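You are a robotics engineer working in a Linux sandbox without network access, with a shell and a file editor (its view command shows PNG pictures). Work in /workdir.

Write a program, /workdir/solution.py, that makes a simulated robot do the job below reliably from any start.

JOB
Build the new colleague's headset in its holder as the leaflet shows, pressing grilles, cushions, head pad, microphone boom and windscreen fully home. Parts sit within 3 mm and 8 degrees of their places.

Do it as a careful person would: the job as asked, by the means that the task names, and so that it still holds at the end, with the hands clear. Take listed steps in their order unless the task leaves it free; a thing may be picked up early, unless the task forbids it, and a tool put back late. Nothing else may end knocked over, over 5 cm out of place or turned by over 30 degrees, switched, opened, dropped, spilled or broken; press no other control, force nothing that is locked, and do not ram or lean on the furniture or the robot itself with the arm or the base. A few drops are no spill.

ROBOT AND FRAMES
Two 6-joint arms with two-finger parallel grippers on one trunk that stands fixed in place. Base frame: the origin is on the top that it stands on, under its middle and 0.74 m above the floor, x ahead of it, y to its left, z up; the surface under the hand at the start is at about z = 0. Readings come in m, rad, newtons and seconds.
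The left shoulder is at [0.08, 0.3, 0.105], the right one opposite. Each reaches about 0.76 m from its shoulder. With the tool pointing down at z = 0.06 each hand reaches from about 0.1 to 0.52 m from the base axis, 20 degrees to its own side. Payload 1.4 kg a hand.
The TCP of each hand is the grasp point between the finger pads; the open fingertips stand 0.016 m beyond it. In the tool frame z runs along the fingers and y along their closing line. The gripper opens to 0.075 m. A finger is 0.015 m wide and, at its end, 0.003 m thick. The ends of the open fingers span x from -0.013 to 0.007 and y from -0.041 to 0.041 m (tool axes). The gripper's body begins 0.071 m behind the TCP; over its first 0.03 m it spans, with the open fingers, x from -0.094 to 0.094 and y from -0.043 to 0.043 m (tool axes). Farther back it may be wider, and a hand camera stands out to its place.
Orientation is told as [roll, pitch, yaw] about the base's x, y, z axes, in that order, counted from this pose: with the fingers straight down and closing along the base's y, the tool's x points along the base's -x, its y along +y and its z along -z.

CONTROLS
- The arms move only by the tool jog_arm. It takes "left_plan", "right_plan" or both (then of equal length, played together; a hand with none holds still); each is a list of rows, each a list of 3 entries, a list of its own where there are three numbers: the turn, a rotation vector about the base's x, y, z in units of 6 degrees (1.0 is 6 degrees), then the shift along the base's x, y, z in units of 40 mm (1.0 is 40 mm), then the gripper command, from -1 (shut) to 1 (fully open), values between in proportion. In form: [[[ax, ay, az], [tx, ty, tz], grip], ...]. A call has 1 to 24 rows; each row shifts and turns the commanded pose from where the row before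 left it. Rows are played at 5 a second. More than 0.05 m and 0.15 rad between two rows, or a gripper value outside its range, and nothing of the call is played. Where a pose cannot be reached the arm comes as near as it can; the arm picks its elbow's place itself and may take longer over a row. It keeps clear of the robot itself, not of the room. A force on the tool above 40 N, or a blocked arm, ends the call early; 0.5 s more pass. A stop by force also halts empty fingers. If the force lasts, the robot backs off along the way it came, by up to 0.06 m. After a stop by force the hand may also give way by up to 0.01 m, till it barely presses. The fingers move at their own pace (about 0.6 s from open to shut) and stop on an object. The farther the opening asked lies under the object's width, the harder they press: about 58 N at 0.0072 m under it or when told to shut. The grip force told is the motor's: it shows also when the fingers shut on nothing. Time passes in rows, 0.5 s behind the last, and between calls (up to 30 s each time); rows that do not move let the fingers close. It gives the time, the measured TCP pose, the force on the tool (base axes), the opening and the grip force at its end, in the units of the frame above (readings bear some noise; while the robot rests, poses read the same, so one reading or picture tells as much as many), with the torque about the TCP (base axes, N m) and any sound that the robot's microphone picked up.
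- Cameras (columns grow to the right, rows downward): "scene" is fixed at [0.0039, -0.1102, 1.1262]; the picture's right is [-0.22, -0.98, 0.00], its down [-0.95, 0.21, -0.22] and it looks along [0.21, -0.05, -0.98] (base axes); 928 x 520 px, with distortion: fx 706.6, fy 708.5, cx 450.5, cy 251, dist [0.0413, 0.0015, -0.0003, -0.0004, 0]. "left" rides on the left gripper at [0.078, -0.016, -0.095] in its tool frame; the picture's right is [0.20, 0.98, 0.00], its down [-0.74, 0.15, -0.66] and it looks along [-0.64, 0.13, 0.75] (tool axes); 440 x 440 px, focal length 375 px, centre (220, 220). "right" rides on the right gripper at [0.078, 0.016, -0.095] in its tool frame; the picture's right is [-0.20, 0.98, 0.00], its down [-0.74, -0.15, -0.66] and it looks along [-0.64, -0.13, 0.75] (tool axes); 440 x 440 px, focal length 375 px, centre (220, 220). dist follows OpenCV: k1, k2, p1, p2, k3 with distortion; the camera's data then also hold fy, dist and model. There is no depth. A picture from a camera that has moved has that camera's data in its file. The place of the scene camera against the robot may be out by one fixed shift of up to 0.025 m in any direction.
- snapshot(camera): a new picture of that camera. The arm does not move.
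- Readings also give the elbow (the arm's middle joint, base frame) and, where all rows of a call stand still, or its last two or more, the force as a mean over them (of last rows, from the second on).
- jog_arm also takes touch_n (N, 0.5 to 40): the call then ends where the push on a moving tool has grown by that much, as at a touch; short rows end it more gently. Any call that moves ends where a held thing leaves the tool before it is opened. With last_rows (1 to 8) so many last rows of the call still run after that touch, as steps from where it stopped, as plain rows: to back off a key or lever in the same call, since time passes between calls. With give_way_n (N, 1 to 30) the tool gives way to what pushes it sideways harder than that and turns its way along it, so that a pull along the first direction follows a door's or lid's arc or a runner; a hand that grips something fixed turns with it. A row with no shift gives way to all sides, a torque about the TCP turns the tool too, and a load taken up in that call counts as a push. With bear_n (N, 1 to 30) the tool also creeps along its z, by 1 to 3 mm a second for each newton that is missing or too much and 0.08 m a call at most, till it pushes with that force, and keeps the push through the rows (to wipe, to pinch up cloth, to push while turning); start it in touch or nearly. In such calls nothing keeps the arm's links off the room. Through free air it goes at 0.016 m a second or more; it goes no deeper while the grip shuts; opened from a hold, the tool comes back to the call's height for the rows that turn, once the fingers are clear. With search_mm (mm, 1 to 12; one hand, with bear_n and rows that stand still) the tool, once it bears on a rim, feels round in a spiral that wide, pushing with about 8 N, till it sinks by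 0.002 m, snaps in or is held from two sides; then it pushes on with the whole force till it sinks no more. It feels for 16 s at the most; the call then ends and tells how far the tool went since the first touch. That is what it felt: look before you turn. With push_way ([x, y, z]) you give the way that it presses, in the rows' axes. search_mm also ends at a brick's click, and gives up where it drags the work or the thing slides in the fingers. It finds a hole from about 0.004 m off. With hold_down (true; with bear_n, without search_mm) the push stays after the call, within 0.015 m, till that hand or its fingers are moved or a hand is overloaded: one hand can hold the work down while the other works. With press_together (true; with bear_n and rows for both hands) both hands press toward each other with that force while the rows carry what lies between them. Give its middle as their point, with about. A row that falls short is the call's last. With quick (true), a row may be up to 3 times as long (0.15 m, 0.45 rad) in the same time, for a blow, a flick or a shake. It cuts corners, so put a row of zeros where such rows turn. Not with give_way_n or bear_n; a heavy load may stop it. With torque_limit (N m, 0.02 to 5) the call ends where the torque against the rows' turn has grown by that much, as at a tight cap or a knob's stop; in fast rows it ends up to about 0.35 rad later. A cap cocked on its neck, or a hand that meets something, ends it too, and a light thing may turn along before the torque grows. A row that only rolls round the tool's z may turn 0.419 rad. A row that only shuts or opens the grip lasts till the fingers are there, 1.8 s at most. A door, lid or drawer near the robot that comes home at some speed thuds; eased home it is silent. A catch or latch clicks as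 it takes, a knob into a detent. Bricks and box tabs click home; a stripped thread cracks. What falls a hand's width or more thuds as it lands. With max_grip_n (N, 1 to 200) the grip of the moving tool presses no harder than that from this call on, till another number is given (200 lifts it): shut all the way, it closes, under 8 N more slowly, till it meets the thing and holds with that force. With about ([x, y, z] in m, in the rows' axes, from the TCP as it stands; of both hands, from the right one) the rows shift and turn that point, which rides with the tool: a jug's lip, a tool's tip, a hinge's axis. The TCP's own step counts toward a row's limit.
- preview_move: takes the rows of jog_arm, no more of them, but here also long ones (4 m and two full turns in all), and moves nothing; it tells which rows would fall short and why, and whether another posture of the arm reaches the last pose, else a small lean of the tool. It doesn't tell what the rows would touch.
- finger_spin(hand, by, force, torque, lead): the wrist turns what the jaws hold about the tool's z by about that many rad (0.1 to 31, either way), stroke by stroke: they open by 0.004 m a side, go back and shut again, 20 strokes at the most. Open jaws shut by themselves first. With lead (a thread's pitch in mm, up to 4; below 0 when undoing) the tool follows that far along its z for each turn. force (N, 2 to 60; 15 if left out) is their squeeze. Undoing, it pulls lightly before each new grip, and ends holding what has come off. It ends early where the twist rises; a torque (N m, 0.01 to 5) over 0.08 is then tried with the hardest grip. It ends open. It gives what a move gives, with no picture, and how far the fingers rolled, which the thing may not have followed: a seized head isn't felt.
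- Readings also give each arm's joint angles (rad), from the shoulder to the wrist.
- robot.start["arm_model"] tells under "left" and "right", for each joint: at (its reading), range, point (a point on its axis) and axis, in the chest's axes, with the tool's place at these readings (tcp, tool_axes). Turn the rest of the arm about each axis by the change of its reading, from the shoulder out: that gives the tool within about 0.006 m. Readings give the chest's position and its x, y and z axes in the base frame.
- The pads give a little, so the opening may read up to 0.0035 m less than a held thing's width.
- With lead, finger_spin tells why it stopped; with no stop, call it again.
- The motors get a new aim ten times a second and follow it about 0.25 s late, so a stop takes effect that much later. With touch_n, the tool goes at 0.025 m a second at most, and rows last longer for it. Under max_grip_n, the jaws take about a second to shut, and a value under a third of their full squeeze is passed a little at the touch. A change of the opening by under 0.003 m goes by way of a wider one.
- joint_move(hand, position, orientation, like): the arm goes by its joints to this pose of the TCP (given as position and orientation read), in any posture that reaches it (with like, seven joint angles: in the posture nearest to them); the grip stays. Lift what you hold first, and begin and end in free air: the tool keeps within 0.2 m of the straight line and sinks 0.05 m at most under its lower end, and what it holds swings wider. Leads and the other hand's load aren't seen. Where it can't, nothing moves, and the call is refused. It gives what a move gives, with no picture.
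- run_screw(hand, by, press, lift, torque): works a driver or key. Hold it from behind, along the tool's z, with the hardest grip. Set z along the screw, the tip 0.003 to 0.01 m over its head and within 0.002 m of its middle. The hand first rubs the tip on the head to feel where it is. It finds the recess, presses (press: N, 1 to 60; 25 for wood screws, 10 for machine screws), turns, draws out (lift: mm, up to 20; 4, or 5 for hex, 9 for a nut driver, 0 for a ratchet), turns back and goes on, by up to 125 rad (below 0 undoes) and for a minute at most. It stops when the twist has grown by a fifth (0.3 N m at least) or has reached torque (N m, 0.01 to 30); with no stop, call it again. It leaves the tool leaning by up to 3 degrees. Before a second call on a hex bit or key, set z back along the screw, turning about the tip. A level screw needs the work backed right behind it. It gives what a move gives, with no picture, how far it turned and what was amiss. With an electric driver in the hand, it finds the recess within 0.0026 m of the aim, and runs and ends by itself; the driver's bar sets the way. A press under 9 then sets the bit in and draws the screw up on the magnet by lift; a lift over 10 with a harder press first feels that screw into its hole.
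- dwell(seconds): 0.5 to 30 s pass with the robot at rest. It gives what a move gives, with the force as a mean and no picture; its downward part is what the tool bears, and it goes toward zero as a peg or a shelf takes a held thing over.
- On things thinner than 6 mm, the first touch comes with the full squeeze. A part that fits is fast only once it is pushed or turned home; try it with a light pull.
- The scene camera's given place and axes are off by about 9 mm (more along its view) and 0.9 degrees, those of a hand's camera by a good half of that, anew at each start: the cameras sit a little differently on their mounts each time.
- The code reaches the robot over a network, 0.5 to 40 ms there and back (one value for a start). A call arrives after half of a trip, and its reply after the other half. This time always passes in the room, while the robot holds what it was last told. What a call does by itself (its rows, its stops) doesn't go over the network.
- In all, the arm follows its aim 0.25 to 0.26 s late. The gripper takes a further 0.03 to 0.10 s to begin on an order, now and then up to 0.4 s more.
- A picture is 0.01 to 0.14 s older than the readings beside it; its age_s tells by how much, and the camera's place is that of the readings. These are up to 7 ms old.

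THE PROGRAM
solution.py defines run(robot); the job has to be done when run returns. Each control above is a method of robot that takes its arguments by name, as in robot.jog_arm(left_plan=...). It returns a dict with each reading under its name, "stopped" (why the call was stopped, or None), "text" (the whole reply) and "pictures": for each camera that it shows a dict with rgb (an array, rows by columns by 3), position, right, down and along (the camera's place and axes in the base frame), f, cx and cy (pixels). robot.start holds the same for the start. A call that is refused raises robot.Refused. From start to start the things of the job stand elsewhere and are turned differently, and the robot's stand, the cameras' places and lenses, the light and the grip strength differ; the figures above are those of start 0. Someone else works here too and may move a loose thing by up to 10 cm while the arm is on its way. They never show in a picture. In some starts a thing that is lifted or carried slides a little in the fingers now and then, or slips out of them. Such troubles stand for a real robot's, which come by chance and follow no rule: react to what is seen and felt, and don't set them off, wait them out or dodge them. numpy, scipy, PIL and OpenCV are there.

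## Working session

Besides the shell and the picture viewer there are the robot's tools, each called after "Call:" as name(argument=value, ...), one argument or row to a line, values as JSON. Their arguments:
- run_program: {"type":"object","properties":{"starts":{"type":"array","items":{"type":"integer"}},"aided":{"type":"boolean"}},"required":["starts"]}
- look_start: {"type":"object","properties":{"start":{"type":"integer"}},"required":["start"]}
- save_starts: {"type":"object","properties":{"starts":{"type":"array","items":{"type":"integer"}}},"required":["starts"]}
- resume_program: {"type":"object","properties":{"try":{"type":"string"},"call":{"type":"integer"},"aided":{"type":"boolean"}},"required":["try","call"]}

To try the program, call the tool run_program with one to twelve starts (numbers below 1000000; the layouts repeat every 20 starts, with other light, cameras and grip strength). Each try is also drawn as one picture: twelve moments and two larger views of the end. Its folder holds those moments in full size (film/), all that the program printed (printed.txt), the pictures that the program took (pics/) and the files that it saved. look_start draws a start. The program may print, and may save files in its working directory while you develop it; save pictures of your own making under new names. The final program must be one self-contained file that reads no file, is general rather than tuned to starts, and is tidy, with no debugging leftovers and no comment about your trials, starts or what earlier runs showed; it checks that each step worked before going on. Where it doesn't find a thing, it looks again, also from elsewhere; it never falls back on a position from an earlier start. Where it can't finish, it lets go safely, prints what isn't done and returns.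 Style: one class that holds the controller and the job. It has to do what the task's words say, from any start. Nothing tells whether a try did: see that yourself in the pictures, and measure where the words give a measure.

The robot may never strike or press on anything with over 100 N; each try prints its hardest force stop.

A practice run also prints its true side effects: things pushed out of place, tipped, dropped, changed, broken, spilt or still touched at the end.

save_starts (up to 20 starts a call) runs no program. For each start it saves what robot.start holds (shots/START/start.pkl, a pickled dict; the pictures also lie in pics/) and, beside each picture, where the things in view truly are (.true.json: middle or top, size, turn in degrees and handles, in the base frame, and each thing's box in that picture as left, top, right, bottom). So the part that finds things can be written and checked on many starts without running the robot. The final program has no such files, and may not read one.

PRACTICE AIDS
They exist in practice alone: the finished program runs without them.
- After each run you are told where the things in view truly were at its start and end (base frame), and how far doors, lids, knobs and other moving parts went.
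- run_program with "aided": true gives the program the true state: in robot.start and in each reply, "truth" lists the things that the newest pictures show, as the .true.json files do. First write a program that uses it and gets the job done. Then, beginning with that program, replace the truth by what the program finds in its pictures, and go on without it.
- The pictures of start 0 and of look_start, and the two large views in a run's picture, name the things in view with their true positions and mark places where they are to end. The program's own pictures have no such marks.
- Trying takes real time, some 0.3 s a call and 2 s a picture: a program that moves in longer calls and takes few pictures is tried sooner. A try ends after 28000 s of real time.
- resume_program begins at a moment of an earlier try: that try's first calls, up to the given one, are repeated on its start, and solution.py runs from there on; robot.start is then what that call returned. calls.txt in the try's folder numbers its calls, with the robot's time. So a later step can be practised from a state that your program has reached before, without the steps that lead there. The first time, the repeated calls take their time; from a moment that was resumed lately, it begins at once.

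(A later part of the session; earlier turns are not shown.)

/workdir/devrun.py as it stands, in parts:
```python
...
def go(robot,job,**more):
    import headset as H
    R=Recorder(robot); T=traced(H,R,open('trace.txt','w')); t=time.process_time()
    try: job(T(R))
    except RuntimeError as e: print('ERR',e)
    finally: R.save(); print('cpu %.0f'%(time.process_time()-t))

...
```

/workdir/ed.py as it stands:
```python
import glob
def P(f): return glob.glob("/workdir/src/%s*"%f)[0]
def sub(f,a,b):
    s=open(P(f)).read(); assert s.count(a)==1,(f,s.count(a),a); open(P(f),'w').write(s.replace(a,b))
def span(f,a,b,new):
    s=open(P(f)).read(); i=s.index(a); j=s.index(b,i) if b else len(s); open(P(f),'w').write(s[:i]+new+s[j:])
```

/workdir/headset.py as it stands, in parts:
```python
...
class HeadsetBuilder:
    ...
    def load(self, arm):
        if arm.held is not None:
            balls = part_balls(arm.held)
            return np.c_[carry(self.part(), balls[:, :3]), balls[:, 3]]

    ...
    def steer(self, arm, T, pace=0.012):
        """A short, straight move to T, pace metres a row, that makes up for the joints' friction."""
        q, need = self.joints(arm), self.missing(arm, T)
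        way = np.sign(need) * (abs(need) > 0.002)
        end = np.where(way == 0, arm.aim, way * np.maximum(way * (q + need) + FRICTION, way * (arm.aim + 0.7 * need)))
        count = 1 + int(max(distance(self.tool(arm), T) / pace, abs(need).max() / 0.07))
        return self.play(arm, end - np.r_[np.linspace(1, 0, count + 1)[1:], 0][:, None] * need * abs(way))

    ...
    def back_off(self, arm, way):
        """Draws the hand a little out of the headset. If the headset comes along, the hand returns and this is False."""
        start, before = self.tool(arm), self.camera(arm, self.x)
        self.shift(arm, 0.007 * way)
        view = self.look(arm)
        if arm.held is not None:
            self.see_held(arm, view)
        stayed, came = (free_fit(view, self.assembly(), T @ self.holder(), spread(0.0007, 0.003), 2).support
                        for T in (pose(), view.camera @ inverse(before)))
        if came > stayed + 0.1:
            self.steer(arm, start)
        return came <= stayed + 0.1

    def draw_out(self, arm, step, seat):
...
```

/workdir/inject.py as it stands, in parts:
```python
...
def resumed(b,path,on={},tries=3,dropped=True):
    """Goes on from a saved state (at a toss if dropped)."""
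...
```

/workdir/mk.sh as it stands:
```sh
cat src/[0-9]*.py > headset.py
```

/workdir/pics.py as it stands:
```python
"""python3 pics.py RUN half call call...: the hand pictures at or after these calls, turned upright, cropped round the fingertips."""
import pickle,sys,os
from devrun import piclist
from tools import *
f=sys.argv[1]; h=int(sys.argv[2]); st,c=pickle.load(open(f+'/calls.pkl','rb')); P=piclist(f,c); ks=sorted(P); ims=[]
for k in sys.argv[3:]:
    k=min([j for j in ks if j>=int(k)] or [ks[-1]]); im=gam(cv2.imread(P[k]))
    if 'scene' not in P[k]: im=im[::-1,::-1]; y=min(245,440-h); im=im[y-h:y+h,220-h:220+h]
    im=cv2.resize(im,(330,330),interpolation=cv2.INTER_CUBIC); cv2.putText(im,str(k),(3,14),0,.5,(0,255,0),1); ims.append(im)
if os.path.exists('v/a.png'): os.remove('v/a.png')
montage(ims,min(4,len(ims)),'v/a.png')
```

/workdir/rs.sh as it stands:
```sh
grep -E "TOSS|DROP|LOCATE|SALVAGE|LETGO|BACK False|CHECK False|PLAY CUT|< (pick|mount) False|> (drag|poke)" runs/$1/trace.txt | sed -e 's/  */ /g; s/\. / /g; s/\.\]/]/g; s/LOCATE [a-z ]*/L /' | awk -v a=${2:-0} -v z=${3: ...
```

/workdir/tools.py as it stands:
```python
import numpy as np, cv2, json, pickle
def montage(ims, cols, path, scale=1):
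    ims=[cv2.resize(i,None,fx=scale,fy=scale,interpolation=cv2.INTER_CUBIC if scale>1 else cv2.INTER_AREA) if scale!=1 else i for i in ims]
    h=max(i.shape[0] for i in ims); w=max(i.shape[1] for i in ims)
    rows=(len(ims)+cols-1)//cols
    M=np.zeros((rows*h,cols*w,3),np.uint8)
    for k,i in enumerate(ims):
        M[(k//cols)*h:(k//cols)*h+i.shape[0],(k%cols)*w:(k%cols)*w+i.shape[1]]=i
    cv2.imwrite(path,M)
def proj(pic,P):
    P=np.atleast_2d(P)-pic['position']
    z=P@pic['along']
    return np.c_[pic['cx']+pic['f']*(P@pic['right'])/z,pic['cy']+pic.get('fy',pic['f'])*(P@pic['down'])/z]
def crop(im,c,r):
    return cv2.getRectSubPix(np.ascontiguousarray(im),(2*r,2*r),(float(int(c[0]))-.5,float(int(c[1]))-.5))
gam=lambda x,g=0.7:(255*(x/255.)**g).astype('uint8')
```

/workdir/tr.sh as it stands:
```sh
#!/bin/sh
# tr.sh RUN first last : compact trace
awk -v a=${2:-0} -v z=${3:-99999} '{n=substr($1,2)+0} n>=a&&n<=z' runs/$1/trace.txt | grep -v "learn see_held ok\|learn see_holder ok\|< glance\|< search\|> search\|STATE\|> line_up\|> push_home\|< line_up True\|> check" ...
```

```bash
cd /workdir; sh rs.sh 042_start18; cat > solution.py <<'E'
import sys,os; sys.path.insert(0,'/workdir')
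from inject import *
def run(robot): go(robot,lambda b: resumed(b,'/workdir/runs/041_start1/t8_1545.state',{9:0,10:1},2))
E
```

```text
[11] L 0.13 3 | -3 [210 -80 54] slant 108 | -11 [230 65 87] slant 122
[21] L 0.13 3 | 61 [118 7 44] slant 90
[32] L 0.035 3 | 35 [119 7 42] slant 90
[32] SALVAGE cost 0.76 right w 52 open 66 tilt 0
[58] LETGO slant 50 w 51.7
[78] L 0.1 3 | 144 [-116 242 12] slant 89
[89] L 0.035 3 | 118 [-116 242 11] slant 89
[89] SALVAGE cost -0.25 right w 52 open 66 tilt 36
[117] LETGO slant 23 w 51.7
[136] L 0.035 3 | 120 [-117 248 12] slant 1
[272] TOSS windscreen table
[286] L 0.13 3 | 41 [-210 219 14] slant 6
[296] L 0.035 2 | 56 [-205 221 13] slant 2
[296] > drag windscreen
[305] PLAY CUT None [('right hand out of reach, approached as far as the arm can', "row 2 (row 2: the arm would meet the robot's body; short by 0.01 m
[306] PLAY CUT None [('right hand out of reach, approached as far as the arm can', "row 2 (row 2: the arm would meet the robot's body; short by 0.004 
[329] L 0.1 3 | 65 [-209 222 11] slant 0
[336] L 0.035 2 | 53 [-206 222 13] slant 2
[336] > drag windscreen
[361] L 0.035 3 | 57 [-163 259 11] slant 1
[361] < pick False
[361] L 0.035 0 | 0 [-201 412 12] slant 0
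[361] > drag windscreen
[378] L 0.035 3 | 46 [-163 259 10] slant 1
[408] LETGO slant 0 w 20.7
[410] L 0.035 0 | 0 [-201 412 12] slant 0
[410] > drag windscreen
[418] PLAY CUT None [('right hand out of reach, approached as far as the arm can', "row 24 (row 24: the arm would meet the robot's body; short by 0.00
[429] L 0.035 3 | 38 [-84 179 13] slant 2
[456] TOSS windscreen table
[472] L 0.13 3 | 13 [-188 94 13] slant 1
[472] L 0.035 0 | 0 [-201 412 12] slant 0
[472] > drag windscreen
[489] L 0.035 3 | 43 [-187 92 14] slant 0
```

Call:
resume_program(
  try="041_start1",
  call=1545,
)

```text
start 1: the program ran to its end; ended at 4111 s after 959 calls; force stops 0; side effects: none; picture: runs/043_start1/film.png
truly, at the start (base frame, m): radio board middle [0.369, 0.24, 0.006], turned -172.0 degrees; headset battery middle [0.117, -0.436, 0.006], turned -67.0 degrees; speaker middle [0.105, -0.049, 0.006], turned -25.0 degrees; speaker middle [0.382, -0.357, 0.006], turned -172.0 degrees; speaker grille middle [0.326, 0.024, 0.005], turned 168.0 degrees; ear cushion middle [0.534, 0.11, 0.013], turned 172.0 degrees; speaker grille middle [0.181, -0.111, 0.005], turned -117.0 degrees; ear cushion middle [0.555, -0.494, 0.013], turned -7.0 degrees; head pad middle [0.214, -0.294, 0.012], turned 150.0 degrees; microphone boom middle [0.269, 0.148, 0.006], turned -2.0 degrees; foam windscreen middle [0.239, -0.469, 0.011], turned -7.0 degrees; headset frame middle [0.334, -0.15, 0.041], turned -90.0 degrees; leaflet middle [0.573, -0.183, 0.133], turned -88.0 degrees
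truly, at the end (base frame, m): speaker grille middle [0.281, -0.1, 0.055], turned -152.0 degrees; ear cushion middle [0.279, -0.2, 0.057], turned -129.0 degrees; speaker grille middle [0.279, -0.2, 0.055], turned -1.0 degrees; ear cushion middle [0.281, -0.1, 0.057], turned 100.0 degrees; head pad middle [0.427, -0.154, 0.044], turned -91.0 degrees; microphone boom middle [0.184, -0.098, 0.036], turned 91.0 degrees; foam windscreen middle [0.123, -0.097, 0.035], turned -91.0 degrees; headset frame middle [0.334, -0.152, 0.041], turned -92.0 degrees
cpu 189
```

```bash
cd /workdir; sh rs.sh 043_start1; ./tr.sh 042_start18 290 430 | grep -v "learn\|press" | head -70
```

```text
[12] L 0.13 3 | 74 [-99 92 10] slant 170
[23] L 0.035 3 | 95 [-98 89 15] slant 102
[23] SALVAGE cost 0.39 right w 52 open 66 tilt 30
[53] LETGO slant 23 w 51.6
[72] L 0.035 3 | 94 [-115 180 11] slant 90
[72] SALVAGE cost 0.67 left w 52 open 66 tilt 1
[98] LETGO slant 50 w 51.5
[113] L 0.035 3 | 104 [-137 175 12] slant 94
[113] SALVAGE cost -0.22 left w 52 open 66 tilt 36
[144] LETGO slant 25 w 51.6
[160] L 0.035 3 | 88 [-128 188 11] slant 179
[160] SALVAGE cost 2.79 left w 52 open 66 tilt 36
[189] LETGO slant 105 w 51.5
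[204] L 0.035 3 | 88 [-128 186 11] slant 90
[204] SALVAGE cost -0.36 right w 52 open 66 tilt 36
[230] LETGO slant 18 w 51.0
[249] L 0.035 3 | 92 [-141 181 11] slant 81
[249] SALVAGE cost -0.47 left w 52 open 66 tilt 30
[274] LETGO slant 9 w 51.4
[286] L 0.035 3 | 59 [-126 187 11] slant 3
[434] < mount False
[441] LETGO slant 1 w 22.7
[461] L 0.035 3 | 84 [-125 158 11] slant 179
[461] SALVAGE cost 2.72 left w 52 open 66 tilt 36
[491] LETGO slant 103 w 51.6
[507] L 0.1 3 | 72 [-127 189 12] slant 89
[518] L 0.035 3 | 72 [-127 189 11] slant 89
[518] SALVAGE cost -0.35 right w 52 open 66 tilt 36
[550] LETGO slant 16 w 51.6
[569] L 0.035 3 | 86 [-122 182 11] slant 0
[632] TOSS microphone boom table
[644] L 0.13 3 | 89 [-151 201 5] slant 2
[655] L 0.035 3
[662] L 0.035 2 | 57 [-148 200 3] slant 2
[683] TOSS microphone boom table
[694] L 0.13 3 | 81 [-74 178 4] slant 2
[705] L 0.035 3 | 42 [-73 178 6] slant 2
[757] BACK False stayed 0.07 came 0.21 moved 2.8 w 14.2
[761] BACK False stayed 0.05 came 0.26 moved 2.6 w 13.2
[765] BACK False stayed 0.05 came 0.33 moved 2.0 w 13.2
[787] TOSS windscreen on
[799] L 0.13 3 | 37 [17 52 82] slant 5
[809] L 0.035 3 | 40 [18 52 80] slant 1
[809] SALVAGE cost -0.52 right w 22 open 36 tilt 0
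[829] LETGO slant 1 w 20.6
[844] L 0.035 3 | 35 [-108 180 10] slant 2
[864] LETGO slant 0 w 20.6
[879] L 0.035 3 | 58 [-84 157 17] slant 1
[956] CHECK False windscreen 0.32 [-4.6 -4.5 0 ]
[296] LOCATE windscreen 0.035 2 | 56 [-205. 221. 13.] slant 2
[296] > drag windscreen
[305] PLAY CUT None [('right ', "row 2 (row 2: the arm would meet the robot's body; short by 0.01 m and 0.0 rad)")]
[306] PLAY CUT None [('right ', "row 2 (row 2: the arm would meet the robot's body; short by 0.004 m and 0.0 rad)")]
[312] < drag None
glance [312]
[315] > rummage windscreen 
[329] LOCATE windscreen 0.1 3 | 65 [-209. 222. 11.] slant 0
[329] > rummage windscreen 
[336] LOCATE windscreen 0.035 2 | 53 [-206. 222. 13.] slant 2
[336] > drag windscreen
[348] < drag None
glance [348]
[351] > rummage windscreen 
[361] LOCATE windscreen 0.035 3 | 57 [-163. 259. 11.] slant 1
[361] > pick left windscreen
[361] < pick False
[361] > rummage windscreen 
[361] LOCATE windscreen 0.035 0 | 0 [-201. 412. 12.] slant 0
[361] > drag windscreen
[364] REFUSED [0] 2 uld fall short: row 24 (row 24: the arm would meet the robot's body; short by 0.011 m and 0.017 rad; no clear posture reaches the 
[365] REFUSED [1] 3 uld fall short: row 24 (row 24: the arm would meet the robot's body; short by 0.012 m and 0.017 rad; no clear posture reaches the 
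[366] REFUSED [0] 3 19, 20, 21, 22, 23, 24 (row 12: the arm would meet the robot's body; short by 0.01 m and 0.017 rad; no clear posture reaches the l
[367] REFUSED [1] 3 uld fall short: row 24 (row 24: the arm would meet the robot's body; short by 0.011 m and 0.017 rad; no clear posture reaches the 
[367] < drag None
[367] > rummage windscreen 
[378] LOCATE windscreen 0.035 3 | 46 [-163. 259. 10.] slant 1
[378] > pick right windscreen
[390] FEEL True shift 1.1 tip now 1.4 F [0.5, 0.6, 6.8] mount [ 0. 0. -0.]
[401] < pick True
[401] > put_down right
[408] LETGO slant 0 w 20.7
[410] < put_down None
[410] > rummage windscreen 
[410] LOCATE windscreen 0.035 0 | 0 [-201. 412. 12.] slant 0
[410] > drag windscreen
[411] REFUSED [1] 3 ould fall short: row 24 (row 24: the arm would meet the robot's body; short by 0.019 m and 0.14 rad; no clear posture reaches the 
[412] REFUSED [1] 3 w 19, 20, 21, 22, 23, 24 (row 19: the arm would meet the robot's body; short by 0.005 m and 0.0 rad; no clear posture reaches the 
[413] REFUSED [1] 3 ould fall short: row 24 (row 24: the arm would meet the robot's body; short by 0.019 m and 0.14 rad; no clear posture reaches the 
[414] REFUSED [1] 3 ll short: row 22, 23, 24 (row 22: the arm would meet the robot's body; short by 0.006 m and 0.0 rad; no clear posture reaches the 
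[416] REFUSED [0] 2 0.008 m and 0.052 rad; no clear posture reaches the last pose from here; it does with the tool turned by [0.07, 0.227, 0.105] rad 
[418] PLAY CUT None [('right ', "row 24 (row 24: the arm would meet the robot's body; short by 0.006 m and 0.052 rad)")]
[418] < drag None
[418] > rummage windscreen 
[429] LOCATE windscreen 0.035 3 | 38 [-84. 179. 13.] slant 2
[429] > pick right windscreen
```

```bash
cd /workdir; awk '{n=substr($1,2)+0} n>=742&&n<=772' runs/043_start1/trace.txt | cut -c1-130; python3 - <<'E'
import pickle
from devrun import piclist
st,c=pickle.load(open('runs/043_start1/calls.pkl','rb')); print(len(c)); import glob; print(len(glob.glob('runs/043_start1/pics/*.png')))
E
python3 pics.py runs/043_start1 220 746 752 756 760 764 768 940 956; cp v/a.png v/b.png
```

```text
[742]   press 0 F [-2.4  1.3  2.4]
[743]   learn see_held ok sup 0.50 n 67 surp 0 [-0.   0.   0.  -0.2  0.   0.2]
[743]   learn see_holder WIDE 0.09 sup 0.80 n 146 surp 4 [ 0.5 -1.9 -1.6  1.  -5.4  6.5]
[743]   work True [-12.7  -1.   -1.  -14.7   8.9  18.9] w 10.2
[744]   press 3 F [-2.8  0.5 -0.9]
[745]   learn see_held ok sup 0.39 n 85 surp 0 [ 0.   0.   0.   0.9  0.  -0.1]
[745]   learn see_holder ok sup 0.83 n 157 surp 3 [ 0.2 -0.8 -1.3  1.6 -4.5  2.9]
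[745]   work True [-7.7 -0.7 -0.8 -8.7  7.2 15.8] w 10.2
[746]   press 3 F [-6.  -1.9 -0.1]
[747]   learn see_held ok sup 0.34 n 80 surp 0 [ 0.   0.   0.   0.2  0.2 -0.2]
[747]   learn see_holder ok sup 0.85 n 163 surp 2 [ 0.6 -0.6 -0.8  1.  -2.3  2.5]
[747]   work True [ -6.1  -0.6   0.  -11.4  24.8  14.1] w 10.2
[748]   press 6 F [-7.2  1.1 -1. ]
[749]   learn see_held ok sup 0.35 n 77 surp 0 [ 0.   0.   0.  -0.3  0.2  0. ]
[749]   learn see_holder ok sup 0.79 n 154 surp 3 [ 0.4 -0.4 -1.1  1.7 -3.3  1.5]
[749]   work True [ -4.9  -0.9   0.8 -12.   29.   17.2] w 10.2
[750]   press 9 F [-9.7  0.6 -2.2]
[751]   learn see_held ok sup 0.33 n 74 surp 0 [ 0.  -0.   0.  -0.5  0.3 -0.1]
[751]   learn see_holder ok sup 0.83 n 153 surp 4 [ 0.4 -0.9 -1.4  1.7 -4.4  3.3]
[751]   work True [ -4.6  -0.8   0.5 -11.   29.2  15.5] w 10.2
[752]   HEARD snap
[752]   press 12 F [-12.5  -0.7  -2.5]
[752] < push_home True
[757]   BACK False stayed 0.07 came 0.21 moved 2.8 w 14.2
[761]   BACK False stayed 0.05 came 0.26 moved 2.6 w 13.2
[765]   BACK False stayed 0.05 came 0.33 moved 2.0 w 13.2
[767]   learn see_holder WIDE 0.47 sup 0.62 n 236 surp 7 [ -1.2   2.7   1.7  -1.  -10.6  12.3]
[767]   CHECK True microphone boom 0.47 [-0.3  0.5  0. ]
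[767] < mount True
[767] < carry_out None
[767] > carry_out windscreen
[767] > pick right windscreen
959
318
```

View /workdir/v/b.png

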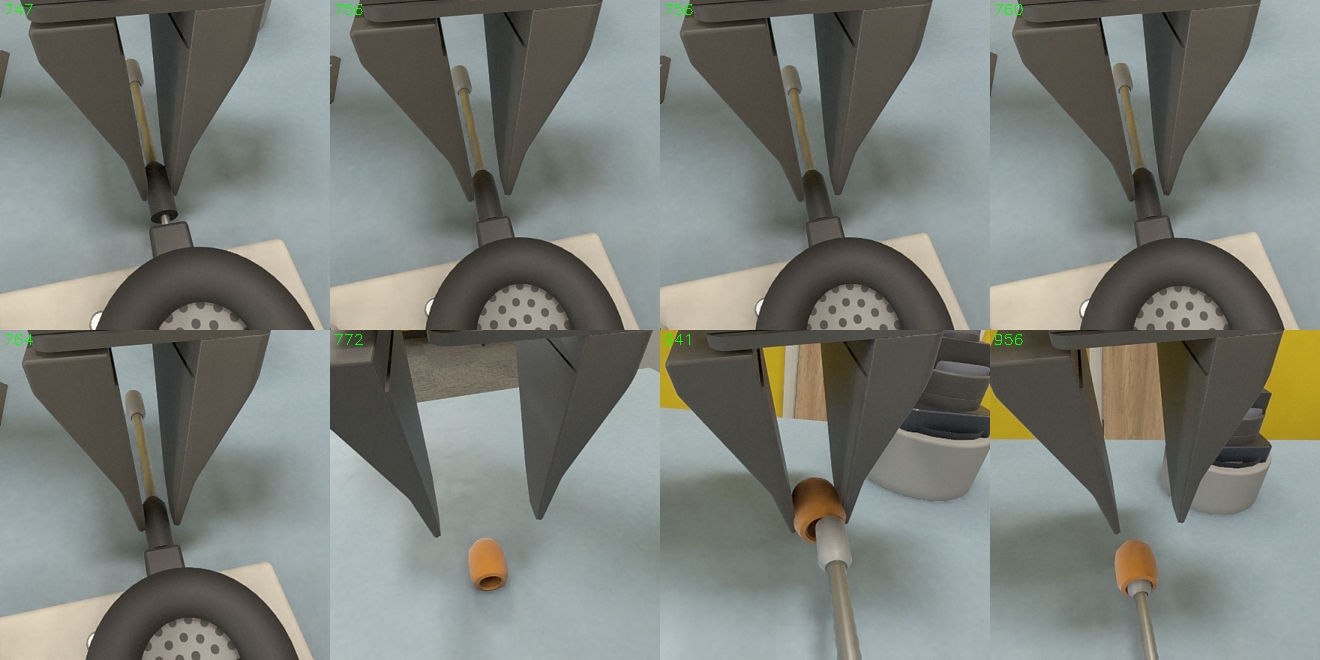

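```bash
cd /workdir; grep -H "BACK False" runs/*/trace.txt | sed 's/runs.//; s/.trace.txt//' | cut -c1-100; grep -h "BACK True" runs/039*/trace.txt runs/04*/trace.txt | awk '{s=$5; c=$7; if (s<0.3) n++; t++} END{print n,t}'
```

```text
039_start13:[644]   BACK False stayed 0.06 came 0.64 moved 4.6 w 10.3
040_start2:[1348]   BACK False stayed 0.08 came 0.21 moved 1.3 w 26.6
043_start1:[757]   BACK False stayed 0.07 came 0.21 moved 2.8 w 14.2
043_start1:[761]   BACK False stayed 0.05 came 0.26 moved 2.6 w 13.2
043_start1:[765]   BACK False stayed 0.05 came 0.33 moved 2.0 w 13.2
37 154
```

```bash
cd /workdir; python3 - <<'E'
from ed import *
sub('7','''        if came > stayed + 0.1:
            self.steer(arm, start)
        return came <= stayed + 0.1
''','''        free = came < max(stayed + 0.1, 0.4)
        if not free:
            self.steer(arm, start)
        return free
''')
E
sh mk.sh; cp shim.py solution.py; cat solution.py; cp headset.py headset044.py; rm -rf src_ctx10; cp -r src src_ctx10
```

```text
import sys; sys.path.insert(0,'/workdir')
from devrun import *
def job(b):
    b.build()
def run(robot): go(robot,job)
```

Call:
run_program(
  starts=[40,41,42,43,44,45,46,47,48,49,50,51],
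)

```text
start 40: the program ran to its end; ended at 697 s after 555 calls; force stops 0; side effects: none; picture: runs/044_start40/film.png
truly, at the start (base frame, m): radio board middle [0.294, 0.209, 0.006], turned 70.0 degrees; headset battery middle [0.373, -0.406, 0.006], turned 91.0 degrees; speaker middle [0.373, 0.339, 0.006], turned 99.0 degrees; speaker middle [0.272, -0.261, 0.006], turned 34.0 degrees; speaker grille middle [0.101, 0.068, 0.005], turned 65.0 degrees; ear cushion middle [0.139, 0.199, 0.013], turned -45.0 degrees; speaker grille middle [0.243, -0.574, 0.005], turned -105.0 degrees; ear cushion middle [0.135, -0.112, 0.013], turned -117.0 degrees; head pad middle [0.168, -0.237, 0.012], turned -25.0 degrees; microphone boom middle [0.302, 0.12, 0.006], turned 36.0 degrees; foam windscreen middle [0.467, -0.447, 0.011], turned 38.0 degrees; headset frame middle [0.334, -0.1, 0.041], turned -90.0 degrees; leaflet middle [0.567, -0.124, 0.133], turned -88.0 degrees
truly, at the end (base frame, m): speaker grille middle [0.281, -0.05, 0.055], turned 48.0 degrees; ear cushion middle [0.279, -0.15, 0.057], turned 144.0 degrees; speaker grille middle [0.279, -0.15, 0.055], turned -1.0 degrees; ear cushion middle [0.281, -0.05, 0.057], turned -171.0 degrees; head pad middle [0.427, -0.104, 0.044], turned -92.0 degrees; microphone boom middle [0.184, -0.048, 0.036], turned -92.0 degrees; foam windscreen middle [0.123, -0.046, 0.034], turned -91.0 degrees; headset frame middle [0.334, -0.101, 0.041], turned -92.0 degrees
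cpu 50

start 41: the program ran to its end; ended at 728 s after 614 calls; force stops 0; side effects: none; picture: runs/044_start41/film.png
truly, at the start (base frame, m): radio board middle [0.369, 0.24, 0.006], turned -172.0 degrees; headset battery middle [0.117, -0.436, 0.006], turned -67.0 degrees; speaker middle [0.105, -0.049, 0.006], turned -25.0 degrees; speaker middle [0.382, -0.357, 0.006], turned -172.0 degrees; speaker grille middle [0.326, 0.024, 0.005], turned 168.0 degrees; ear cushion middle [0.534, 0.11, 0.013], turned 172.0 degrees; speaker grille middle [0.181, -0.111, 0.005], turned -117.0 degrees; ear cushion middle [0.555, -0.494, 0.013], turned -7.0 degrees; head pad middle [0.214, -0.294, 0.012], turned 150.0 degrees; microphone boom middle [0.269, 0.148, 0.006], turned -2.0 degrees; foam windscreen middle [0.239, -0.469, 0.011], turned -7.0 degrees; headset frame middle [0.334, -0.15, 0.041], turned -90.0 degrees; leaflet middle [0.573, -0.183, 0.133], turned -88.0 degrees
truly, at the end (base frame, m): speaker grille middle [0.281, -0.2, 0.055], turned 110.0 degrees; ear cushion middle [0.281, -0.1, 0.057], turned 172.0 degrees; speaker grille middle [0.281, -0.1, 0.055], turned -160.0 degrees; ear cushion middle [0.281, -0.2, 0.057], turned 93.0 degrees; head pad middle [0.429, -0.15, 0.044], turned -90.0 degrees; microphone boom middle [0.183, -0.101, 0.037], turned -89.0 degrees; foam windscreen middle [0.122, -0.102, 0.036], turned -89.0 degrees; headset frame middle [0.335, -0.15, 0.041], turned -90.0 degrees
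cpu 66

start 42: the program ran to its end; ended at 661 s after 563 calls; force stops 0; side effects: none; picture: runs/044_start42/film.png
truly, at the start (base frame, m): radio board middle [0.455, 0.187, 0.006], turned -35.0 degrees; headset battery middle [0.392, -0.28, 0.006], turned 0.0 degrees; speaker middle [0.31, 0.039, 0.006], turned 45.0 degrees; speaker middle [0.083, -0.499, 0.006], turned -40.0 degrees; speaker grille middle [0.44, 0.078, 0.005], turned -23.0 degrees; ear cushion middle [0.181, 0.213, 0.013], turned 101.0 degrees; speaker grille middle [0.159, -0.099, 0.005], turned 78.0 degrees; head pad middle [0.262, -0.572, 0.012], turned -179.0 degrees; microphone boom middle [0.291, 0.22, 0.006], turned 26.0 degrees; foam windscreen middle [0.411, -0.539, 0.011], turned 0.0 degrees; leaflet middle [0.573, -0.284, 0.133], turned -91.0 degrees; headset frame middle [0.334, -0.15, 0.041], turned -90.0 degrees
truly, at the end (base frame, m): speaker grille middle [0.28, -0.2, 0.055], turned 9.0 degrees; ear cushion middle [0.28, -0.2, 0.057], turned 83.0 degrees; speaker grille middle [0.281, -0.1, 0.055], turned 29.0 degrees; ear cushion middle [0.281, -0.1, 0.057], turned -40.0 degrees; head pad middle [0.428, -0.152, 0.044], turned -91.0 degrees; microphone boom middle [0.184, -0.099, 0.037], turned -91.0 degrees; foam windscreen middle [0.123, -0.098, 0.036], turned -91.0 degrees; headset frame middle [0.335, -0.151, 0.041], turned -91.0 degrees
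cpu 45

start 43: the program ran to its end; ended at 848 s after 696 calls; force stops 0; side effects: none; picture: runs/044_start43/film.png
truly, at the start (base frame, m): radio board middle [0.293, 0.061, 0.006], turned 81.0 degrees; speaker middle [0.201, 0.016, 0.006], turned 159.0 degrees; speaker middle [0.624, -0.327, 0.006], turned 98.0 degrees; speaker grille middle [0.225, -0.212, 0.005], turned -178.0 degrees; ear cushion middle [0.287, 0.214, 0.013], turned -88.0 degrees; ear cushion middle [0.566, -0.244, 0.013], turned -96.0 degrees; head pad middle [0.462, -0.276, 0.012], turned -79.0 degrees; microphone boom middle [0.099, 0.11, 0.006], turned 72.0 degrees; foam windscreen middle [0.719, -0.221, 0.011], turned 6.0 degrees; headset frame middle [0.378, -0.117, 0.041], turned -45.0 degrees; leaflet middle [0.565, 0.043, 0.133], turned -44.0 degrees
truly, at the end (base frame, m): speaker grille middle [0.375, -0.19, 0.055], turned -155.0 degrees; ear cushion middle [0.375, -0.19, 0.057], turned -105.0 degrees; speaker grille middle [0.305, -0.119, 0.055], turned -35.0 degrees; ear cushion middle [0.305, -0.119, 0.057], turned -3.0 degrees; head pad middle [0.445, -0.051, 0.044], turned -45.0 degrees; microphone boom middle [0.236, -0.188, 0.038], turned -45.0 degrees; foam windscreen middle [0.192, -0.231, 0.038], turned 134.0 degrees; headset frame middle [0.379, -0.117, 0.041], turned -45.0 degrees
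cpu 75

start 44: the program ran to its end; ended at 896 s after 744 calls; force stops 0; side effects: none; picture: runs/044_start44/film.png
truly, at the start (base frame, m): radio board middle [0.117, 0.174, 0.006], turned -33.0 degrees; headset battery middle [0.133, -0.356, 0.006], turned 68.0 degrees; speaker middle [0.214, 0.065, 0.006], turned -63.0 degrees; speaker middle [0.248, -0.306, 0.006], turned 33.0 degrees; speaker grille middle [0.353, 0.169, 0.005], turned -104.0 degrees; ear cushion middle [0.1, -0.012, 0.013], turned 13.0 degrees; speaker grille middle [0.177, -0.182, 0.005], turned 36.0 degrees; ear cushion middle [0.284, -0.51, 0.013], turned 104.0 degrees; head pad middle [0.401, -0.375, 0.012], turned 122.0 degrees; microphone boom middle [0.296, 0.275, 0.006], turned -32.0 degrees; foam windscreen middle [0.253, -0.439, 0.011], turned 3.0 degrees; headset frame middle [0.334, -0.1, 0.041], turned -90.0 degrees; leaflet middle [0.589, -0.1, 0.133], turned -90.0 degrees
truly, at the end (base frame, m): speaker grille middle [0.281, -0.15, 0.055], turned 141.0 degrees; ear cushion middle [0.281, -0.15, 0.057], turned -38.0 degrees; speaker grille middle [0.281, -0.05, 0.055], turned 10.0 degrees; ear cushion middle [0.281, -0.05, 0.057], turned 124.0 degrees; head pad middle [0.428, -0.1, 0.044], turned -90.0 degrees; microphone boom middle [0.183, -0.049, 0.038], turned -91.0 degrees; foam windscreen middle [0.122, -0.048, 0.038], turned -91.0 degrees; headset frame middle [0.335, -0.1, 0.041], turned -90.0 degrees
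One of these parts wasn't heard to snap in: grille, grille
cpu 69

start 45: the program ran to its end; ended at 1368 s after 971 calls; force stops 0; side effects: none; picture: runs/044_start45/film.png
truly, at the start (base frame, m): radio board middle [0.762, 0.395, 0.006], turned -150.0 degrees; headset battery middle [0.132, 0.162, 0.006], turned 72.0 degrees; speaker middle [0.787, 0.318, 0.006], turned -172.0 degrees; speaker middle [0.179, 0.138, 0.006], turned 33.0 degrees; speaker grille middle [0.232, 0.226, 0.005], turned 148.0 degrees; ear cushion middle [0.433, 0.346, 0.013], turned 69.0 degrees; speaker grille middle [0.194, 0.043, 0.005], turned 152.0 degrees; ear cushion middle [-0.026, -0.135, 0.013], turned -147.0 degrees; head pad middle [0.164, -0.054, 0.012], turned 165.0 degrees; microphone boom middle [0.604, 0.237, 0.006], turned -37.0 degrees; foam windscreen middle [0.161, -0.229, 0.011], turned -70.0 degrees; headset frame middle [0.378, 0.117, 0.041], turned -135.0 degrees; leaflet middle [0.558, -0.063, 0.133], turned -135.0 degrees
truly, at the end (base frame, m): speaker grille middle [0.376, 0.19, 0.055], turned 93.0 degrees; ear cushion middle [0.376, 0.19, 0.057], turned 31.0 degrees; speaker grille middle [0.303, 0.121, 0.055], turned 173.0 degrees; ear cushion middle [0.303, 0.121, 0.057], turned 29.0 degrees; head pad middle [0.441, 0.049, 0.044], turned -137.0 degrees; microphone boom middle [0.309, 0.261, 0.038], turned -135.0 degrees; foam windscreen middle [0.267, 0.305, 0.038], turned -136.0 degrees; headset frame middle [0.377, 0.116, 0.041], turned -137.0 degrees
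cpu 125

start 46: the program ran to its end; ended at 900 s after 770 calls; force stops 0; side effects: none; picture: runs/044_start46/film.png
truly, at the start (base frame, m): radio board middle [0.13, 0.085, 0.006], turned 103.0 degrees; headset battery middle [0.257, -0.301, 0.006], turned 36.0 degrees; speaker middle [0.105, -0.012, 0.006], turned 19.0 degrees; speaker middle [0.511, -0.257, 0.006], turned -102.0 degrees; speaker grille middle [0.237, -0.207, 0.005], turned 173.0 degrees; ear cushion middle [0.253, -0.007, 0.013], turned 115.0 degrees; speaker grille middle [0.328, -0.429, 0.005], turned 121.0 degrees; ear cushion middle [0.448, -0.31, 0.013], turned -86.0 degrees; head pad middle [0.654, -0.499, 0.012], turned -139.0 degrees; microphone boom middle [0.252, 0.233, 0.006], turned 50.0 degrees; foam windscreen middle [0.65, -0.407, 0.011], turned 43.0 degrees; leaflet middle [0.529, 0.063, 0.133], turned -42.0 degrees; headset frame middle [0.378, -0.117, 0.041], turned -45.0 degrees
truly, at the end (base frame, m): speaker grille middle [0.305, -0.119, 0.055], turned 144.0 degrees; ear cushion middle [0.375, -0.191, 0.057], turned 128.0 degrees; speaker grille middle [0.375, -0.191, 0.055], turned 145.0 degrees; ear cushion middle [0.305, -0.119, 0.057], turned -24.0 degrees; head pad middle [0.445, -0.052, 0.044], turned -46.0 degrees; microphone boom middle [0.235, -0.188, 0.038], turned -45.0 degrees; foam windscreen middle [0.192, -0.23, 0.038], turned 134.0 degrees; headset frame middle [0.379, -0.117, 0.041], turned -45.0 degrees
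cpu 80

start 47: the program ran to its end; ended at 676 s after 608 calls; force stops 0; side effects: none; picture: runs/044_start47/film.png
truly, at the start (base frame, m): radio board middle [0.117, -0.179, 0.006], turned -170.0 degrees; headset battery middle [0.539, -0.532, 0.006], turned 63.0 degrees; speaker middle [0.136, 0.036, 0.006], turned 83.0 degrees; speaker middle [0.581, -0.193, 0.006], turned 90.0 degrees; speaker grille middle [0.099, 0.155, 0.005], turned -122.0 degrees; ear cushion middle [0.248, 0.035, 0.013], turned 75.0 degrees; speaker grille middle [0.449, -0.418, 0.005], turned -156.0 degrees; ear cushion middle [0.457, -0.283, 0.013], turned -120.0 degrees; head pad middle [0.41, -0.333, 0.012], turned -32.0 degrees; microphone boom middle [0.273, 0.214, 0.006], turned 11.0 degrees; foam windscreen middle [0.575, -0.411, 0.011], turned 81.0 degrees; headset frame middle [0.378, -0.117, 0.041], turned -45.0 degrees; leaflet middle [0.558, 0.063, 0.133], turned -45.0 degrees
truly, at the end (base frame, m): speaker grille middle [0.305, -0.119, 0.055], turned -25.0 degrees; ear cushion middle [0.375, -0.191, 0.057], turned 91.0 degrees; speaker grille middle [0.375, -0.191, 0.055], turned -96.0 degrees; ear cushion middle [0.305, -0.119, 0.057], turned -56.0 degrees; head pad middle [0.445, -0.051, 0.044], turned -46.0 degrees; microphone boom middle [0.235, -0.188, 0.037], turned -46.0 degrees; foam windscreen middle [0.192, -0.231, 0.036], turned -46.0 degrees; headset frame middle [0.378, -0.117, 0.041], turned -45.0 degrees
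cpu 63

start 48: the program ran to its end; ended at 842 s after 690 calls; force stops 0; side effects: none; picture: runs/044_start48/film.png
truly, at the start (base frame, m): radio board middle [0.305, 0.019, 0.006], turned -103.0 degrees; headset battery middle [0.379, -0.53, 0.006], turned 116.0 degrees; speaker middle [0.017, 0.108, 0.006], turned -12.0 degrees; speaker middle [0.475, -0.317, 0.006], turned 113.0 degrees; speaker grille middle [0.195, -0.03, 0.005], turned 68.0 degrees; ear cushion middle [0.215, 0.07, 0.013], turned 27.0 degrees; speaker grille middle [0.346, -0.417, 0.005], turned -73.0 degrees; ear cushion middle [0.715, -0.195, 0.013], turned 102.0 degrees; head pad middle [0.544, -0.348, 0.012], turned 139.0 degrees; microphone boom middle [0.186, 0.206, 0.006], turned 31.0 degrees; foam windscreen middle [0.665, -0.284, 0.011], turned 22.0 degrees; headset frame middle [0.378, -0.117, 0.041], turned -45.0 degrees; leaflet middle [0.564, 0.057, 0.133], turned -46.0 degrees
truly, at the end (base frame, m): speaker grille middle [0.305, -0.119, 0.055], turned 54.0 degrees; ear cushion middle [0.305, -0.119, 0.057], turned 38.0 degrees; speaker grille middle [0.375, -0.191, 0.055], turned -55.0 degrees; ear cushion middle [0.375, -0.191, 0.057], turned 72.0 degrees; head pad middle [0.445, -0.052, 0.044], turned -46.0 degrees; microphone boom middle [0.235, -0.188, 0.037], turned -46.0 degrees; foam windscreen middle [0.191, -0.231, 0.036], turned -46.0 degrees; headset frame middle [0.379, -0.117, 0.041], turned -46.0 degrees
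cpu 84

start 49: the program ran to its end; ended at 671 s after 577 calls; force stops 0; side effects: none; picture: runs/044_start49/film.png
truly, at the start (base frame, m): radio board middle [0.394, 0.318, 0.006], turned -1.0 degrees; headset battery middle [0.036, 0.097, 0.006], turned 94.0 degrees; speaker middle [0.44, 0.486, 0.006], turned -149.0 degrees; speaker middle [0.246, -0.111, 0.006], turned 146.0 degrees; speaker grille middle [0.622, 0.554, 0.005], turned -89.0 degrees; ear cushion middle [0.552, 0.162, 0.013], turned 119.0 degrees; speaker grille middle [0.298, -0.226, 0.005], turned 33.0 degrees; ear cushion middle [0.144, 0.059, 0.013], turned 180.0 degrees; head pad middle [0.167, 0.213, 0.012], turned -159.0 degrees; microphone boom middle [0.578, 0.388, 0.006], turned -63.0 degrees; foam windscreen middle [0.188, -0.06, 0.011], turned -6.0 degrees; leaflet middle [0.558, -0.063, 0.133], turned -135.0 degrees; headset frame middle [0.378, 0.117, 0.041], turned -135.0 degrees
truly, at the end (base frame, m): speaker grille middle [0.305, 0.12, 0.055], turned -75.0 degrees; ear cushion middle [0.376, 0.19, 0.057], turned 164.0 degrees; speaker grille middle [0.376, 0.19, 0.055], turned 105.0 degrees; ear cushion middle [0.305, 0.12, 0.057], turned 165.0 degrees; head pad middle [0.444, 0.05, 0.044], turned -136.0 degrees; microphone boom middle [0.306, 0.259, 0.037], turned -135.0 degrees; foam windscreen middle [0.262, 0.301, 0.036], turned -135.0 degrees; headset frame middle [0.378, 0.116, 0.041], turned -135.0 degrees
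cpu 61

start 50: the program ran to its end; ended at 684 s after 590 calls; force stops 0; side effects: none; picture: runs/044_start50/film.png
truly, at the start (base frame, m): radio board middle [0.242, 0.011, 0.006], turned 138.0 degrees; headset battery middle [0.183, -0.41, 0.006], turned 93.0 degrees; speaker middle [0.385, 0.117, 0.006], turned 131.0 degrees; speaker middle [0.159, -0.266, 0.006], turned 141.0 degrees; speaker grille middle [0.14, 0.214, 0.005], turned -69.0 degrees; ear cushion middle [0.483, 0.177, 0.013], turned 140.0 degrees; speaker grille middle [0.135, -0.161, 0.005], turned -65.0 degrees; ear cushion middle [0.304, -0.382, 0.013], turned -140.0 degrees; head pad middle [0.084, -0.466, 0.012], turned 132.0 degrees; microphone boom middle [0.276, 0.138, 0.006], turned 10.0 degrees; foam windscreen middle [0.302, -0.466, 0.011], turned 32.0 degrees; leaflet middle [0.523, -0.147, 0.133], turned -94.0 degrees; headset frame middle [0.284, -0.15, 0.041], turned -90.0 degrees
truly, at the end (base frame, m): speaker grille middle [0.229, -0.2, 0.055], turned -2.0 degrees; ear cushion middle [0.229, -0.2, 0.057], turned -178.0 degrees; speaker grille middle [0.231, -0.1, 0.055], turned -41.0 degrees; ear cushion middle [0.231, -0.1, 0.057], turned -130.0 degrees; head pad middle [0.377, -0.154, 0.044], turned -92.0 degrees; microphone boom middle [0.134, -0.097, 0.037], turned -92.0 degrees; foam windscreen middle [0.072, -0.096, 0.036], turned -92.0 degrees; headset frame middle [0.284, -0.151, 0.041], turned -92.0 degrees
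cpu 58

start 51: the program ran to its end; ended at 637 s after 544 calls; force stops 0; side effects: none; picture: runs/044_start51/film.png
truly, at the start (base frame, m): radio board middle [0.151, -0.116, 0.006], turned -143.0 degrees; headset battery middle [0.188, -0.3, 0.006], turned 131.0 degrees; speaker middle [0.303, -0.037, 0.006], turned 48.0 degrees; speaker middle [0.355, -0.425, 0.006], turned 65.0 degrees; speaker grille middle [0.25, 0.177, 0.005], turned 153.0 degrees; ear cushion middle [0.113, 0.09, 0.013], turned 57.0 degrees; speaker grille middle [0.164, -0.593, 0.005], turned -121.0 degrees; ear cushion middle [0.237, -0.38, 0.013], turned -47.0 degrees; head pad middle [0.267, -0.49, 0.012], turned 121.0 degrees; microphone boom middle [0.327, 0.165, 0.006], turned 9.0 degrees; foam windscreen middle [0.51, -0.503, 0.011], turned 29.0 degrees
truly, at the end (base frame, m): speaker grille middle [0.281, -0.15, 0.055], turned -142.0 degrees; ear cushion middle [0.279, -0.25, 0.057], turned 103.0 degrees; speaker grille middle [0.279, -0.25, 0.055], turned -121.0 degrees; ear cushion middle [0.281, -0.15, 0.057], turned -36.0 degrees; head pad middle [0.427, -0.204, 0.044], turned -92.0 degrees; microphone boom middle [0.184, -0.147, 0.036], turned -92.0 degrees; foam windscreen middle [0.123, -0.145, 0.035], turned -95.0 degrees; headset frame middle [0.334, -0.201, 0.041], turned -92.0 degrees
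cpu 48
```

```bash
cd /workdir; for s in 40 41 42 43 44 45 46 47 48 49 50 51; do echo "== $s snaps $(grep -c 'HEARD.*snap' runs/044_start$s/trace.txt) glances $(grep -c '> glance' runs/044_start$s/trace.txt)"; grep -E "DROP|BACK False|CHECK False|PLAY CUT|< (pick|mount|line_up|push_home|calibrate) False|> (drag|poke|salvage)|HEARD.*(pop|thud)" runs/044_start$s/trace.txt | sed 's/  */ /g; s/hand out of reach, approached as far as the arm can//' | cut -c1-110; done
```

```text
== 40 snaps 7 glances 8
== 41 snaps 7 glances 7
[37] < pick False
[73] < push_home False
[91] PLAY CUT None [('left ', 'row 4 (row 4: joint 4 at its end (1 is at the shoulder); short by 0.009 m and 0
[92] PLAY CUT None [('left ', 'row 2 (row 2: joint 4 at its end (1 is at the shoulder); short by 0.007 m and 0
[93] PLAY CUT None [('left ', 'row 2 (row 2: joint 4 at its end (1 is at the shoulder); short by 0.007 m and 0
[159] < line_up False
== 42 snaps 7 glances 8
[192] < push_home False
[384] < line_up False
[520] < pick False
== 43 snaps 7 glances 21
[118] < pick False
[543] < line_up False
[577] > drag windscreen
[610] > drag windscreen
[629] > drag windscreen
[691] PLAY CUT None [('right ', 'row 2 (row 2: joint 4, 6 at its end (1 is at the shoulder); short by 0.01 m a
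[692] PLAY CUT None [('right ', 'row 1 (row 1: joint 4, 6 at its end (1 is at the shoulder); short by 0.012 m 
[693] PLAY CUT None [('right ', 'row 1 (row 1: joint 4, 6 at its end (1 is at the shoulder); short by 0.012 m 
== 44 snaps 6 glances 8
[106] < push_home False
[119] < push_home False
[130] < push_home False
[151] < push_home False
[153] < mount False
[225] > drag battery
[243] PLAY CUT None [('right ', 'row 3 (row 3: joint 4 at its end (1 is at the shoulder); short by 0.006 m and
[462] > poke grille
[477] > poke grille
[491] > poke grille
[505] > poke grille
== 45 snaps 7 glances 20
[19] > drag radio board
[130] < pick False
[199] > drag speaker
[263] < pick False
[484] < pick False
[492] PLAY CUT None [('right ', "row 3 (row 3: the arm would meet the robot's body; short by 0.003 m and 0.0 r
[649] CHECK False microphone boom 0.04 [-3.6 0.1 0. ]
[655] < pick False
[655] > drag windscreen
[740] < mount False
[789] < mount False
[857] < line_up False
[902] < push_home False
[912] < mount False
[966] PLAY CUT None [('left ', 'row 2 (row 2: joint 4 at its end (1 is at the shoulder); short by 0.005 m and 
[967] PLAY CUT None [('left ', 'row 1 (row 1: joint 4 at its end (1 is at the shoulder); short by 0.011 m and 
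[968] PLAY CUT None [('left ', 'row 1 (row 1: joint 4 at its end (1 is at the shoulder); short by 0.01 m and 0
[969] CHECK False windscreen 0.29 [-3.5 0.4 0. ]
== 46 snaps 7 glances 9
[112] < push_home False
[115] < mount False
[129] < pick False
[215] < push_home False
[264] < push_home False
[519] > drag head pad
[700] < pick False
[700] > drag windscreen
== 47 snaps 7 glances 10
[68] < push_home False
[85] > drag battery
[482] < push_home False
[494] < push_home False
== 48 snaps 7 glances 15
[19] < pick False
[111] < push_home False
[128] < push_home False
[396] > drag cushion
[527] > drag microphone boom
[619] > drag windscreen
== 49 snaps 7 glances 9
[62] > drag battery
[284] > drag grille
[485] < pick False
== 50 snaps 7 glances 4
[102] < pick False
[147] PLAY CUT None [('right ', "row 1 (row 1: the arm would meet the robot's body; short by 0.004 m and 0.017
[148] < pick False
[187] < push_home False
[342] < pick False
[347] < pick False
[587] CHECK False windscreen 0.05 [ 1.4 -3. 0. ]
== 51 snaps 7 glances 9
[464] PLAY CUT None [('left ', 'row 3 (row 3: joint 4 at its end (1 is at the shoulder); short by 0.009 m and 
[465] PLAY CUT None [('left ', 'row 2 (row 2: joint 4 at its end (1 is at the shoulder); short by 0.006 m and 
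[466] PLAY CUT None [('left ', 'row 2 (row 2: joint 4 at its end (1 is at the shoulder); short by 0.008 m and 
[467] > drag windscreen
[541] CHECK False windscreen 0.40 [1.4 3.7 0. ]
```

```bash
cd /workdir; awk '{n=substr($1,2)+0} n>=365&&n<=520' runs/044_start44/trace.txt | grep -v "learn see_held ok\|learn see_holder ok\|learn see_part\|STATE" | sed 's/  */ /g' | cut -c1-120 | head -90
```

```text
[367] press 2 F [-1.2 -1.7 9.3]
[368] FEEL True shift -0.0 tip now 1.2 F [-1.2, -1.7, 9.3] mount [-0. 0. 0.]
[373] < pick True
[373] > mount right grille
[376] work True [ 0.2 -1.6 24.5 -5. 2.3 -3.2] w 49.8
[376] > line_up right grille
[378] work True [-1.9 1.1 8.4 -1.3 4.8 -1.7] w 49.8
[380] work True [ 0.2 0.1 8.9 -6.1 -6.1 -11.7] w 49.8
[380] < line_up True
[380] > push_home right grille
[381] press 0 F [-0.6 0.6 1.9]
[382] work True [-0.4 0.2 1.5 -5.9 0.9 -4.9] w 49.8
[383] HEARD snap
[383] press 0 F [0. 0.7 4.5]
[383] < push_home True
[387] BACK True stayed 0.40 came 0.08 moved 6.9 w 57.8
[389] CHECK True grille 0.74 [ 0. -0.1 0. ]
[389] < mount True
[389] < carry_out None
[389] > carry_out grille
[389] > glance 
[394] < glance None
[394] > pick right grille
[405] press 2 F [1.4 1. 5.8]
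[406] FEEL True shift 0.2 tip now 3.1 F [1.4, 1.0, 5.8] mount [ 0. -0. -0.]
[420] learn see_held WIDE 0.11 sup 0.72 n 296 surp 1 [ 0.5 2.1 -0.1 1.6 1.8 2.4]
[420] < pick True
[420] > mount right grille
[424] learn see_holder WIDE 0.50 sup 0.58 n 264 surp 2 [-0.9 0.8 1.6 -0.3 6.7 -5.5]
[424] work True [ -2.5 -0.4 19.6 6.7 11.5 -15. ] w 49.8
[424] > line_up right grille
[426] work True [-3.2 -3.8 7. -8.1 14.7 0.7] w 49.8
[428] work True [-1.5 -0.6 7.1 13.4 -0.7 2. ] w 49.8
[430] work True [-1.1 -0.6 6.9 12.5 0. 11.9] w 49.8
[432] work True [-3.9 -3.4 7. 13.9 0.5 7.4] w 49.8
[434] work True [-3.3 -2.5 7.3 11.8 0.1 0.6] w 49.8
[436] work True [-3.1 -1.7 7.1 14.4 -0.3 4.5] w 49.8
[438] work True [-3.5 -1.7 7.2 13.8 -0.1 -2.9] w 49.8
[440] work True [-1.9 -1.5 7.1 9.5 -2.5 -0.6] w 49.8
[442] work True [-2.2 -1.7 7.1 7. 0.8 4. ] w 49.8
[444] work True [-0.8 -0.6 7.2 8.2 0.2 4. ] w 49.8
[444] < line_up True
[444] > push_home right grille
[445] press 0 F [-0.1 1.1 0.6]
[446] work True [-0.6 0.1 3.1 20.4 3.8 4. ] w 49.8
[447] press 0 F [-0.6 0.8 7.1]
[448] work True [-0.8 1.9 -0.2 10.9 -2.8 4.3] w 49.8
[449] press 0 F [0.5 0.8 6.1]
[450] work True [-1. 1.9 -0.1 9.5 -3.8 5.5] w 49.8
[451] press 3 F [1. 1.4 9.6]
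[452] work True [-0.4 1. -0.3 12. -1. 0.5] w 49.8
[453] press 6 F [ 0.7 1.5 13.5]
[454] work True [ 0. 1. -0.5 12. -2.7 -1.6] w 49.8
[455] press 9 F [-0.5 1.6 13.3]
[456] work True [-0. 1. -0.6 11.9 0.2 -6. ] w 49.8
[456] < push_home True
[460] BACK True stayed 0.30 came 0.07 moved 5.8 w 57.8
[462] CHECK True grille 0.74 [0. 0. 0.]
[462] < mount True
[462] < carry_out None
[462] > carry_out cushion
[462] > poke grille
[468] press 3 F [0.1 0.6 6.3]
[469] press 6 F [-1. -0.3 8.4]
[470] press 9 F [ 0. 0.2 11.7]
[471] press 12 F [ 0.6 0.4 16.6]
[472] press 15 F [-0.1 1.3 20. ]
[473] press 18 F [-0.1 0.3 20.3]
[474] press 21 F [-0.3 1.2 22.9]
[477] < poke None
[477] > poke grille
[482] press 3 F [0.6 0.3 5.7]
[483] press 6 F [0.1 1. 8.7]
[484] press 9 F [ 0.2 1.1 12.5]
[485] press 12 F [-0.2 -0.9 13.8]
[486] press 15 F [-0.3 -0.1 15.7]
[487] press 18 F [-0.7 0.5 19.9]
[488] press 21 F [ 0.1 0.8 22.4]
[491] < poke None
[491] > poke grille
[496] press 3 F [ 0.2 -0.1 4.6]
[497] press 6 F [-0.9 0. 8.3]
[498] press 9 F [-0.4 0.2 9.4]
[499] press 12 F [ 0.3 0.6 13.6]
[500] press 15 F [-1.3 2. 17.8]
[501] press 18 F [-0.9 -0.1 18.8]
[502] press 21 F [-0.5 -0.4 20.1]
[505] < poke None
[505] > poke grille
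[510] press 3 F [1.6 0.6 6.7]
```

```bash
cd /workdir; python3 - <<'E'
import pickle
st,c=pickle.load(open('runs/044_start44/calls.pkl','rb'))
for i,(n,k,r) in enumerate(c):
    if r.get('heard') or 'heard' in r.get('text',''): print(i+1,n,r.get('heard'),r.get('t'))
print(sorted({k for n,_,r in c for k in r}))
for i in range(443,450): print(i+1,c[i][0],c[i][2].get('t'),c[i][2].get('right_position'),c[i][2].get('right_ft_force'))
E
python3 pics.py runs/044_start44 130 382 386 389 444 446 448 456 462; cp v/a.png v/b.png
```

```text
383 jog_arm snap 476.0
550 jog_arm snap 666.5
585 jog_arm snap 699.0
632 jog_arm snap 746.4
688 jog_arm snap 816.1
735 jog_arm snap 880.2
['chest axes', 'chest position', 'every row is in reach', 'heard', "left joints allow a turn about the tool's z of", 'left_elbow', 'left_ft_force', 'left_gripper_force', 'left_gripper_width', 'left_joint angles', 'left_mean force', 'left_orientation', 'left_position', 'left_wrist_torque', 'pictures', 'right hand out of reach, approached as far as the arm can', "right joints allow a turn about the tool's z of", 'right_elbow', 'right_ft_force', 'right_gripper_force', 'right_gripper_width', 'right_joint angles', 'right_mean force', 'right_orientation', 'right_position', 'right_wrist_torque', 'stopped', 't', 'taken', 'text']
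444 snapshot None None None
445 jog_arm 552.2 [0.2772, -0.1442, 0.0761] [-0.1, 1.1, 0.6]
446 snapshot None None None
447 jog_arm 553.8 [0.2767, -0.1426, 0.0727] [-0.6, 0.8, 7.1]
448 snapshot None None None
449 jog_arm 555.4 [0.2762, -0.1424, 0.0728] [0.5, 0.8, 6.1]
450 snapshot None None None
```

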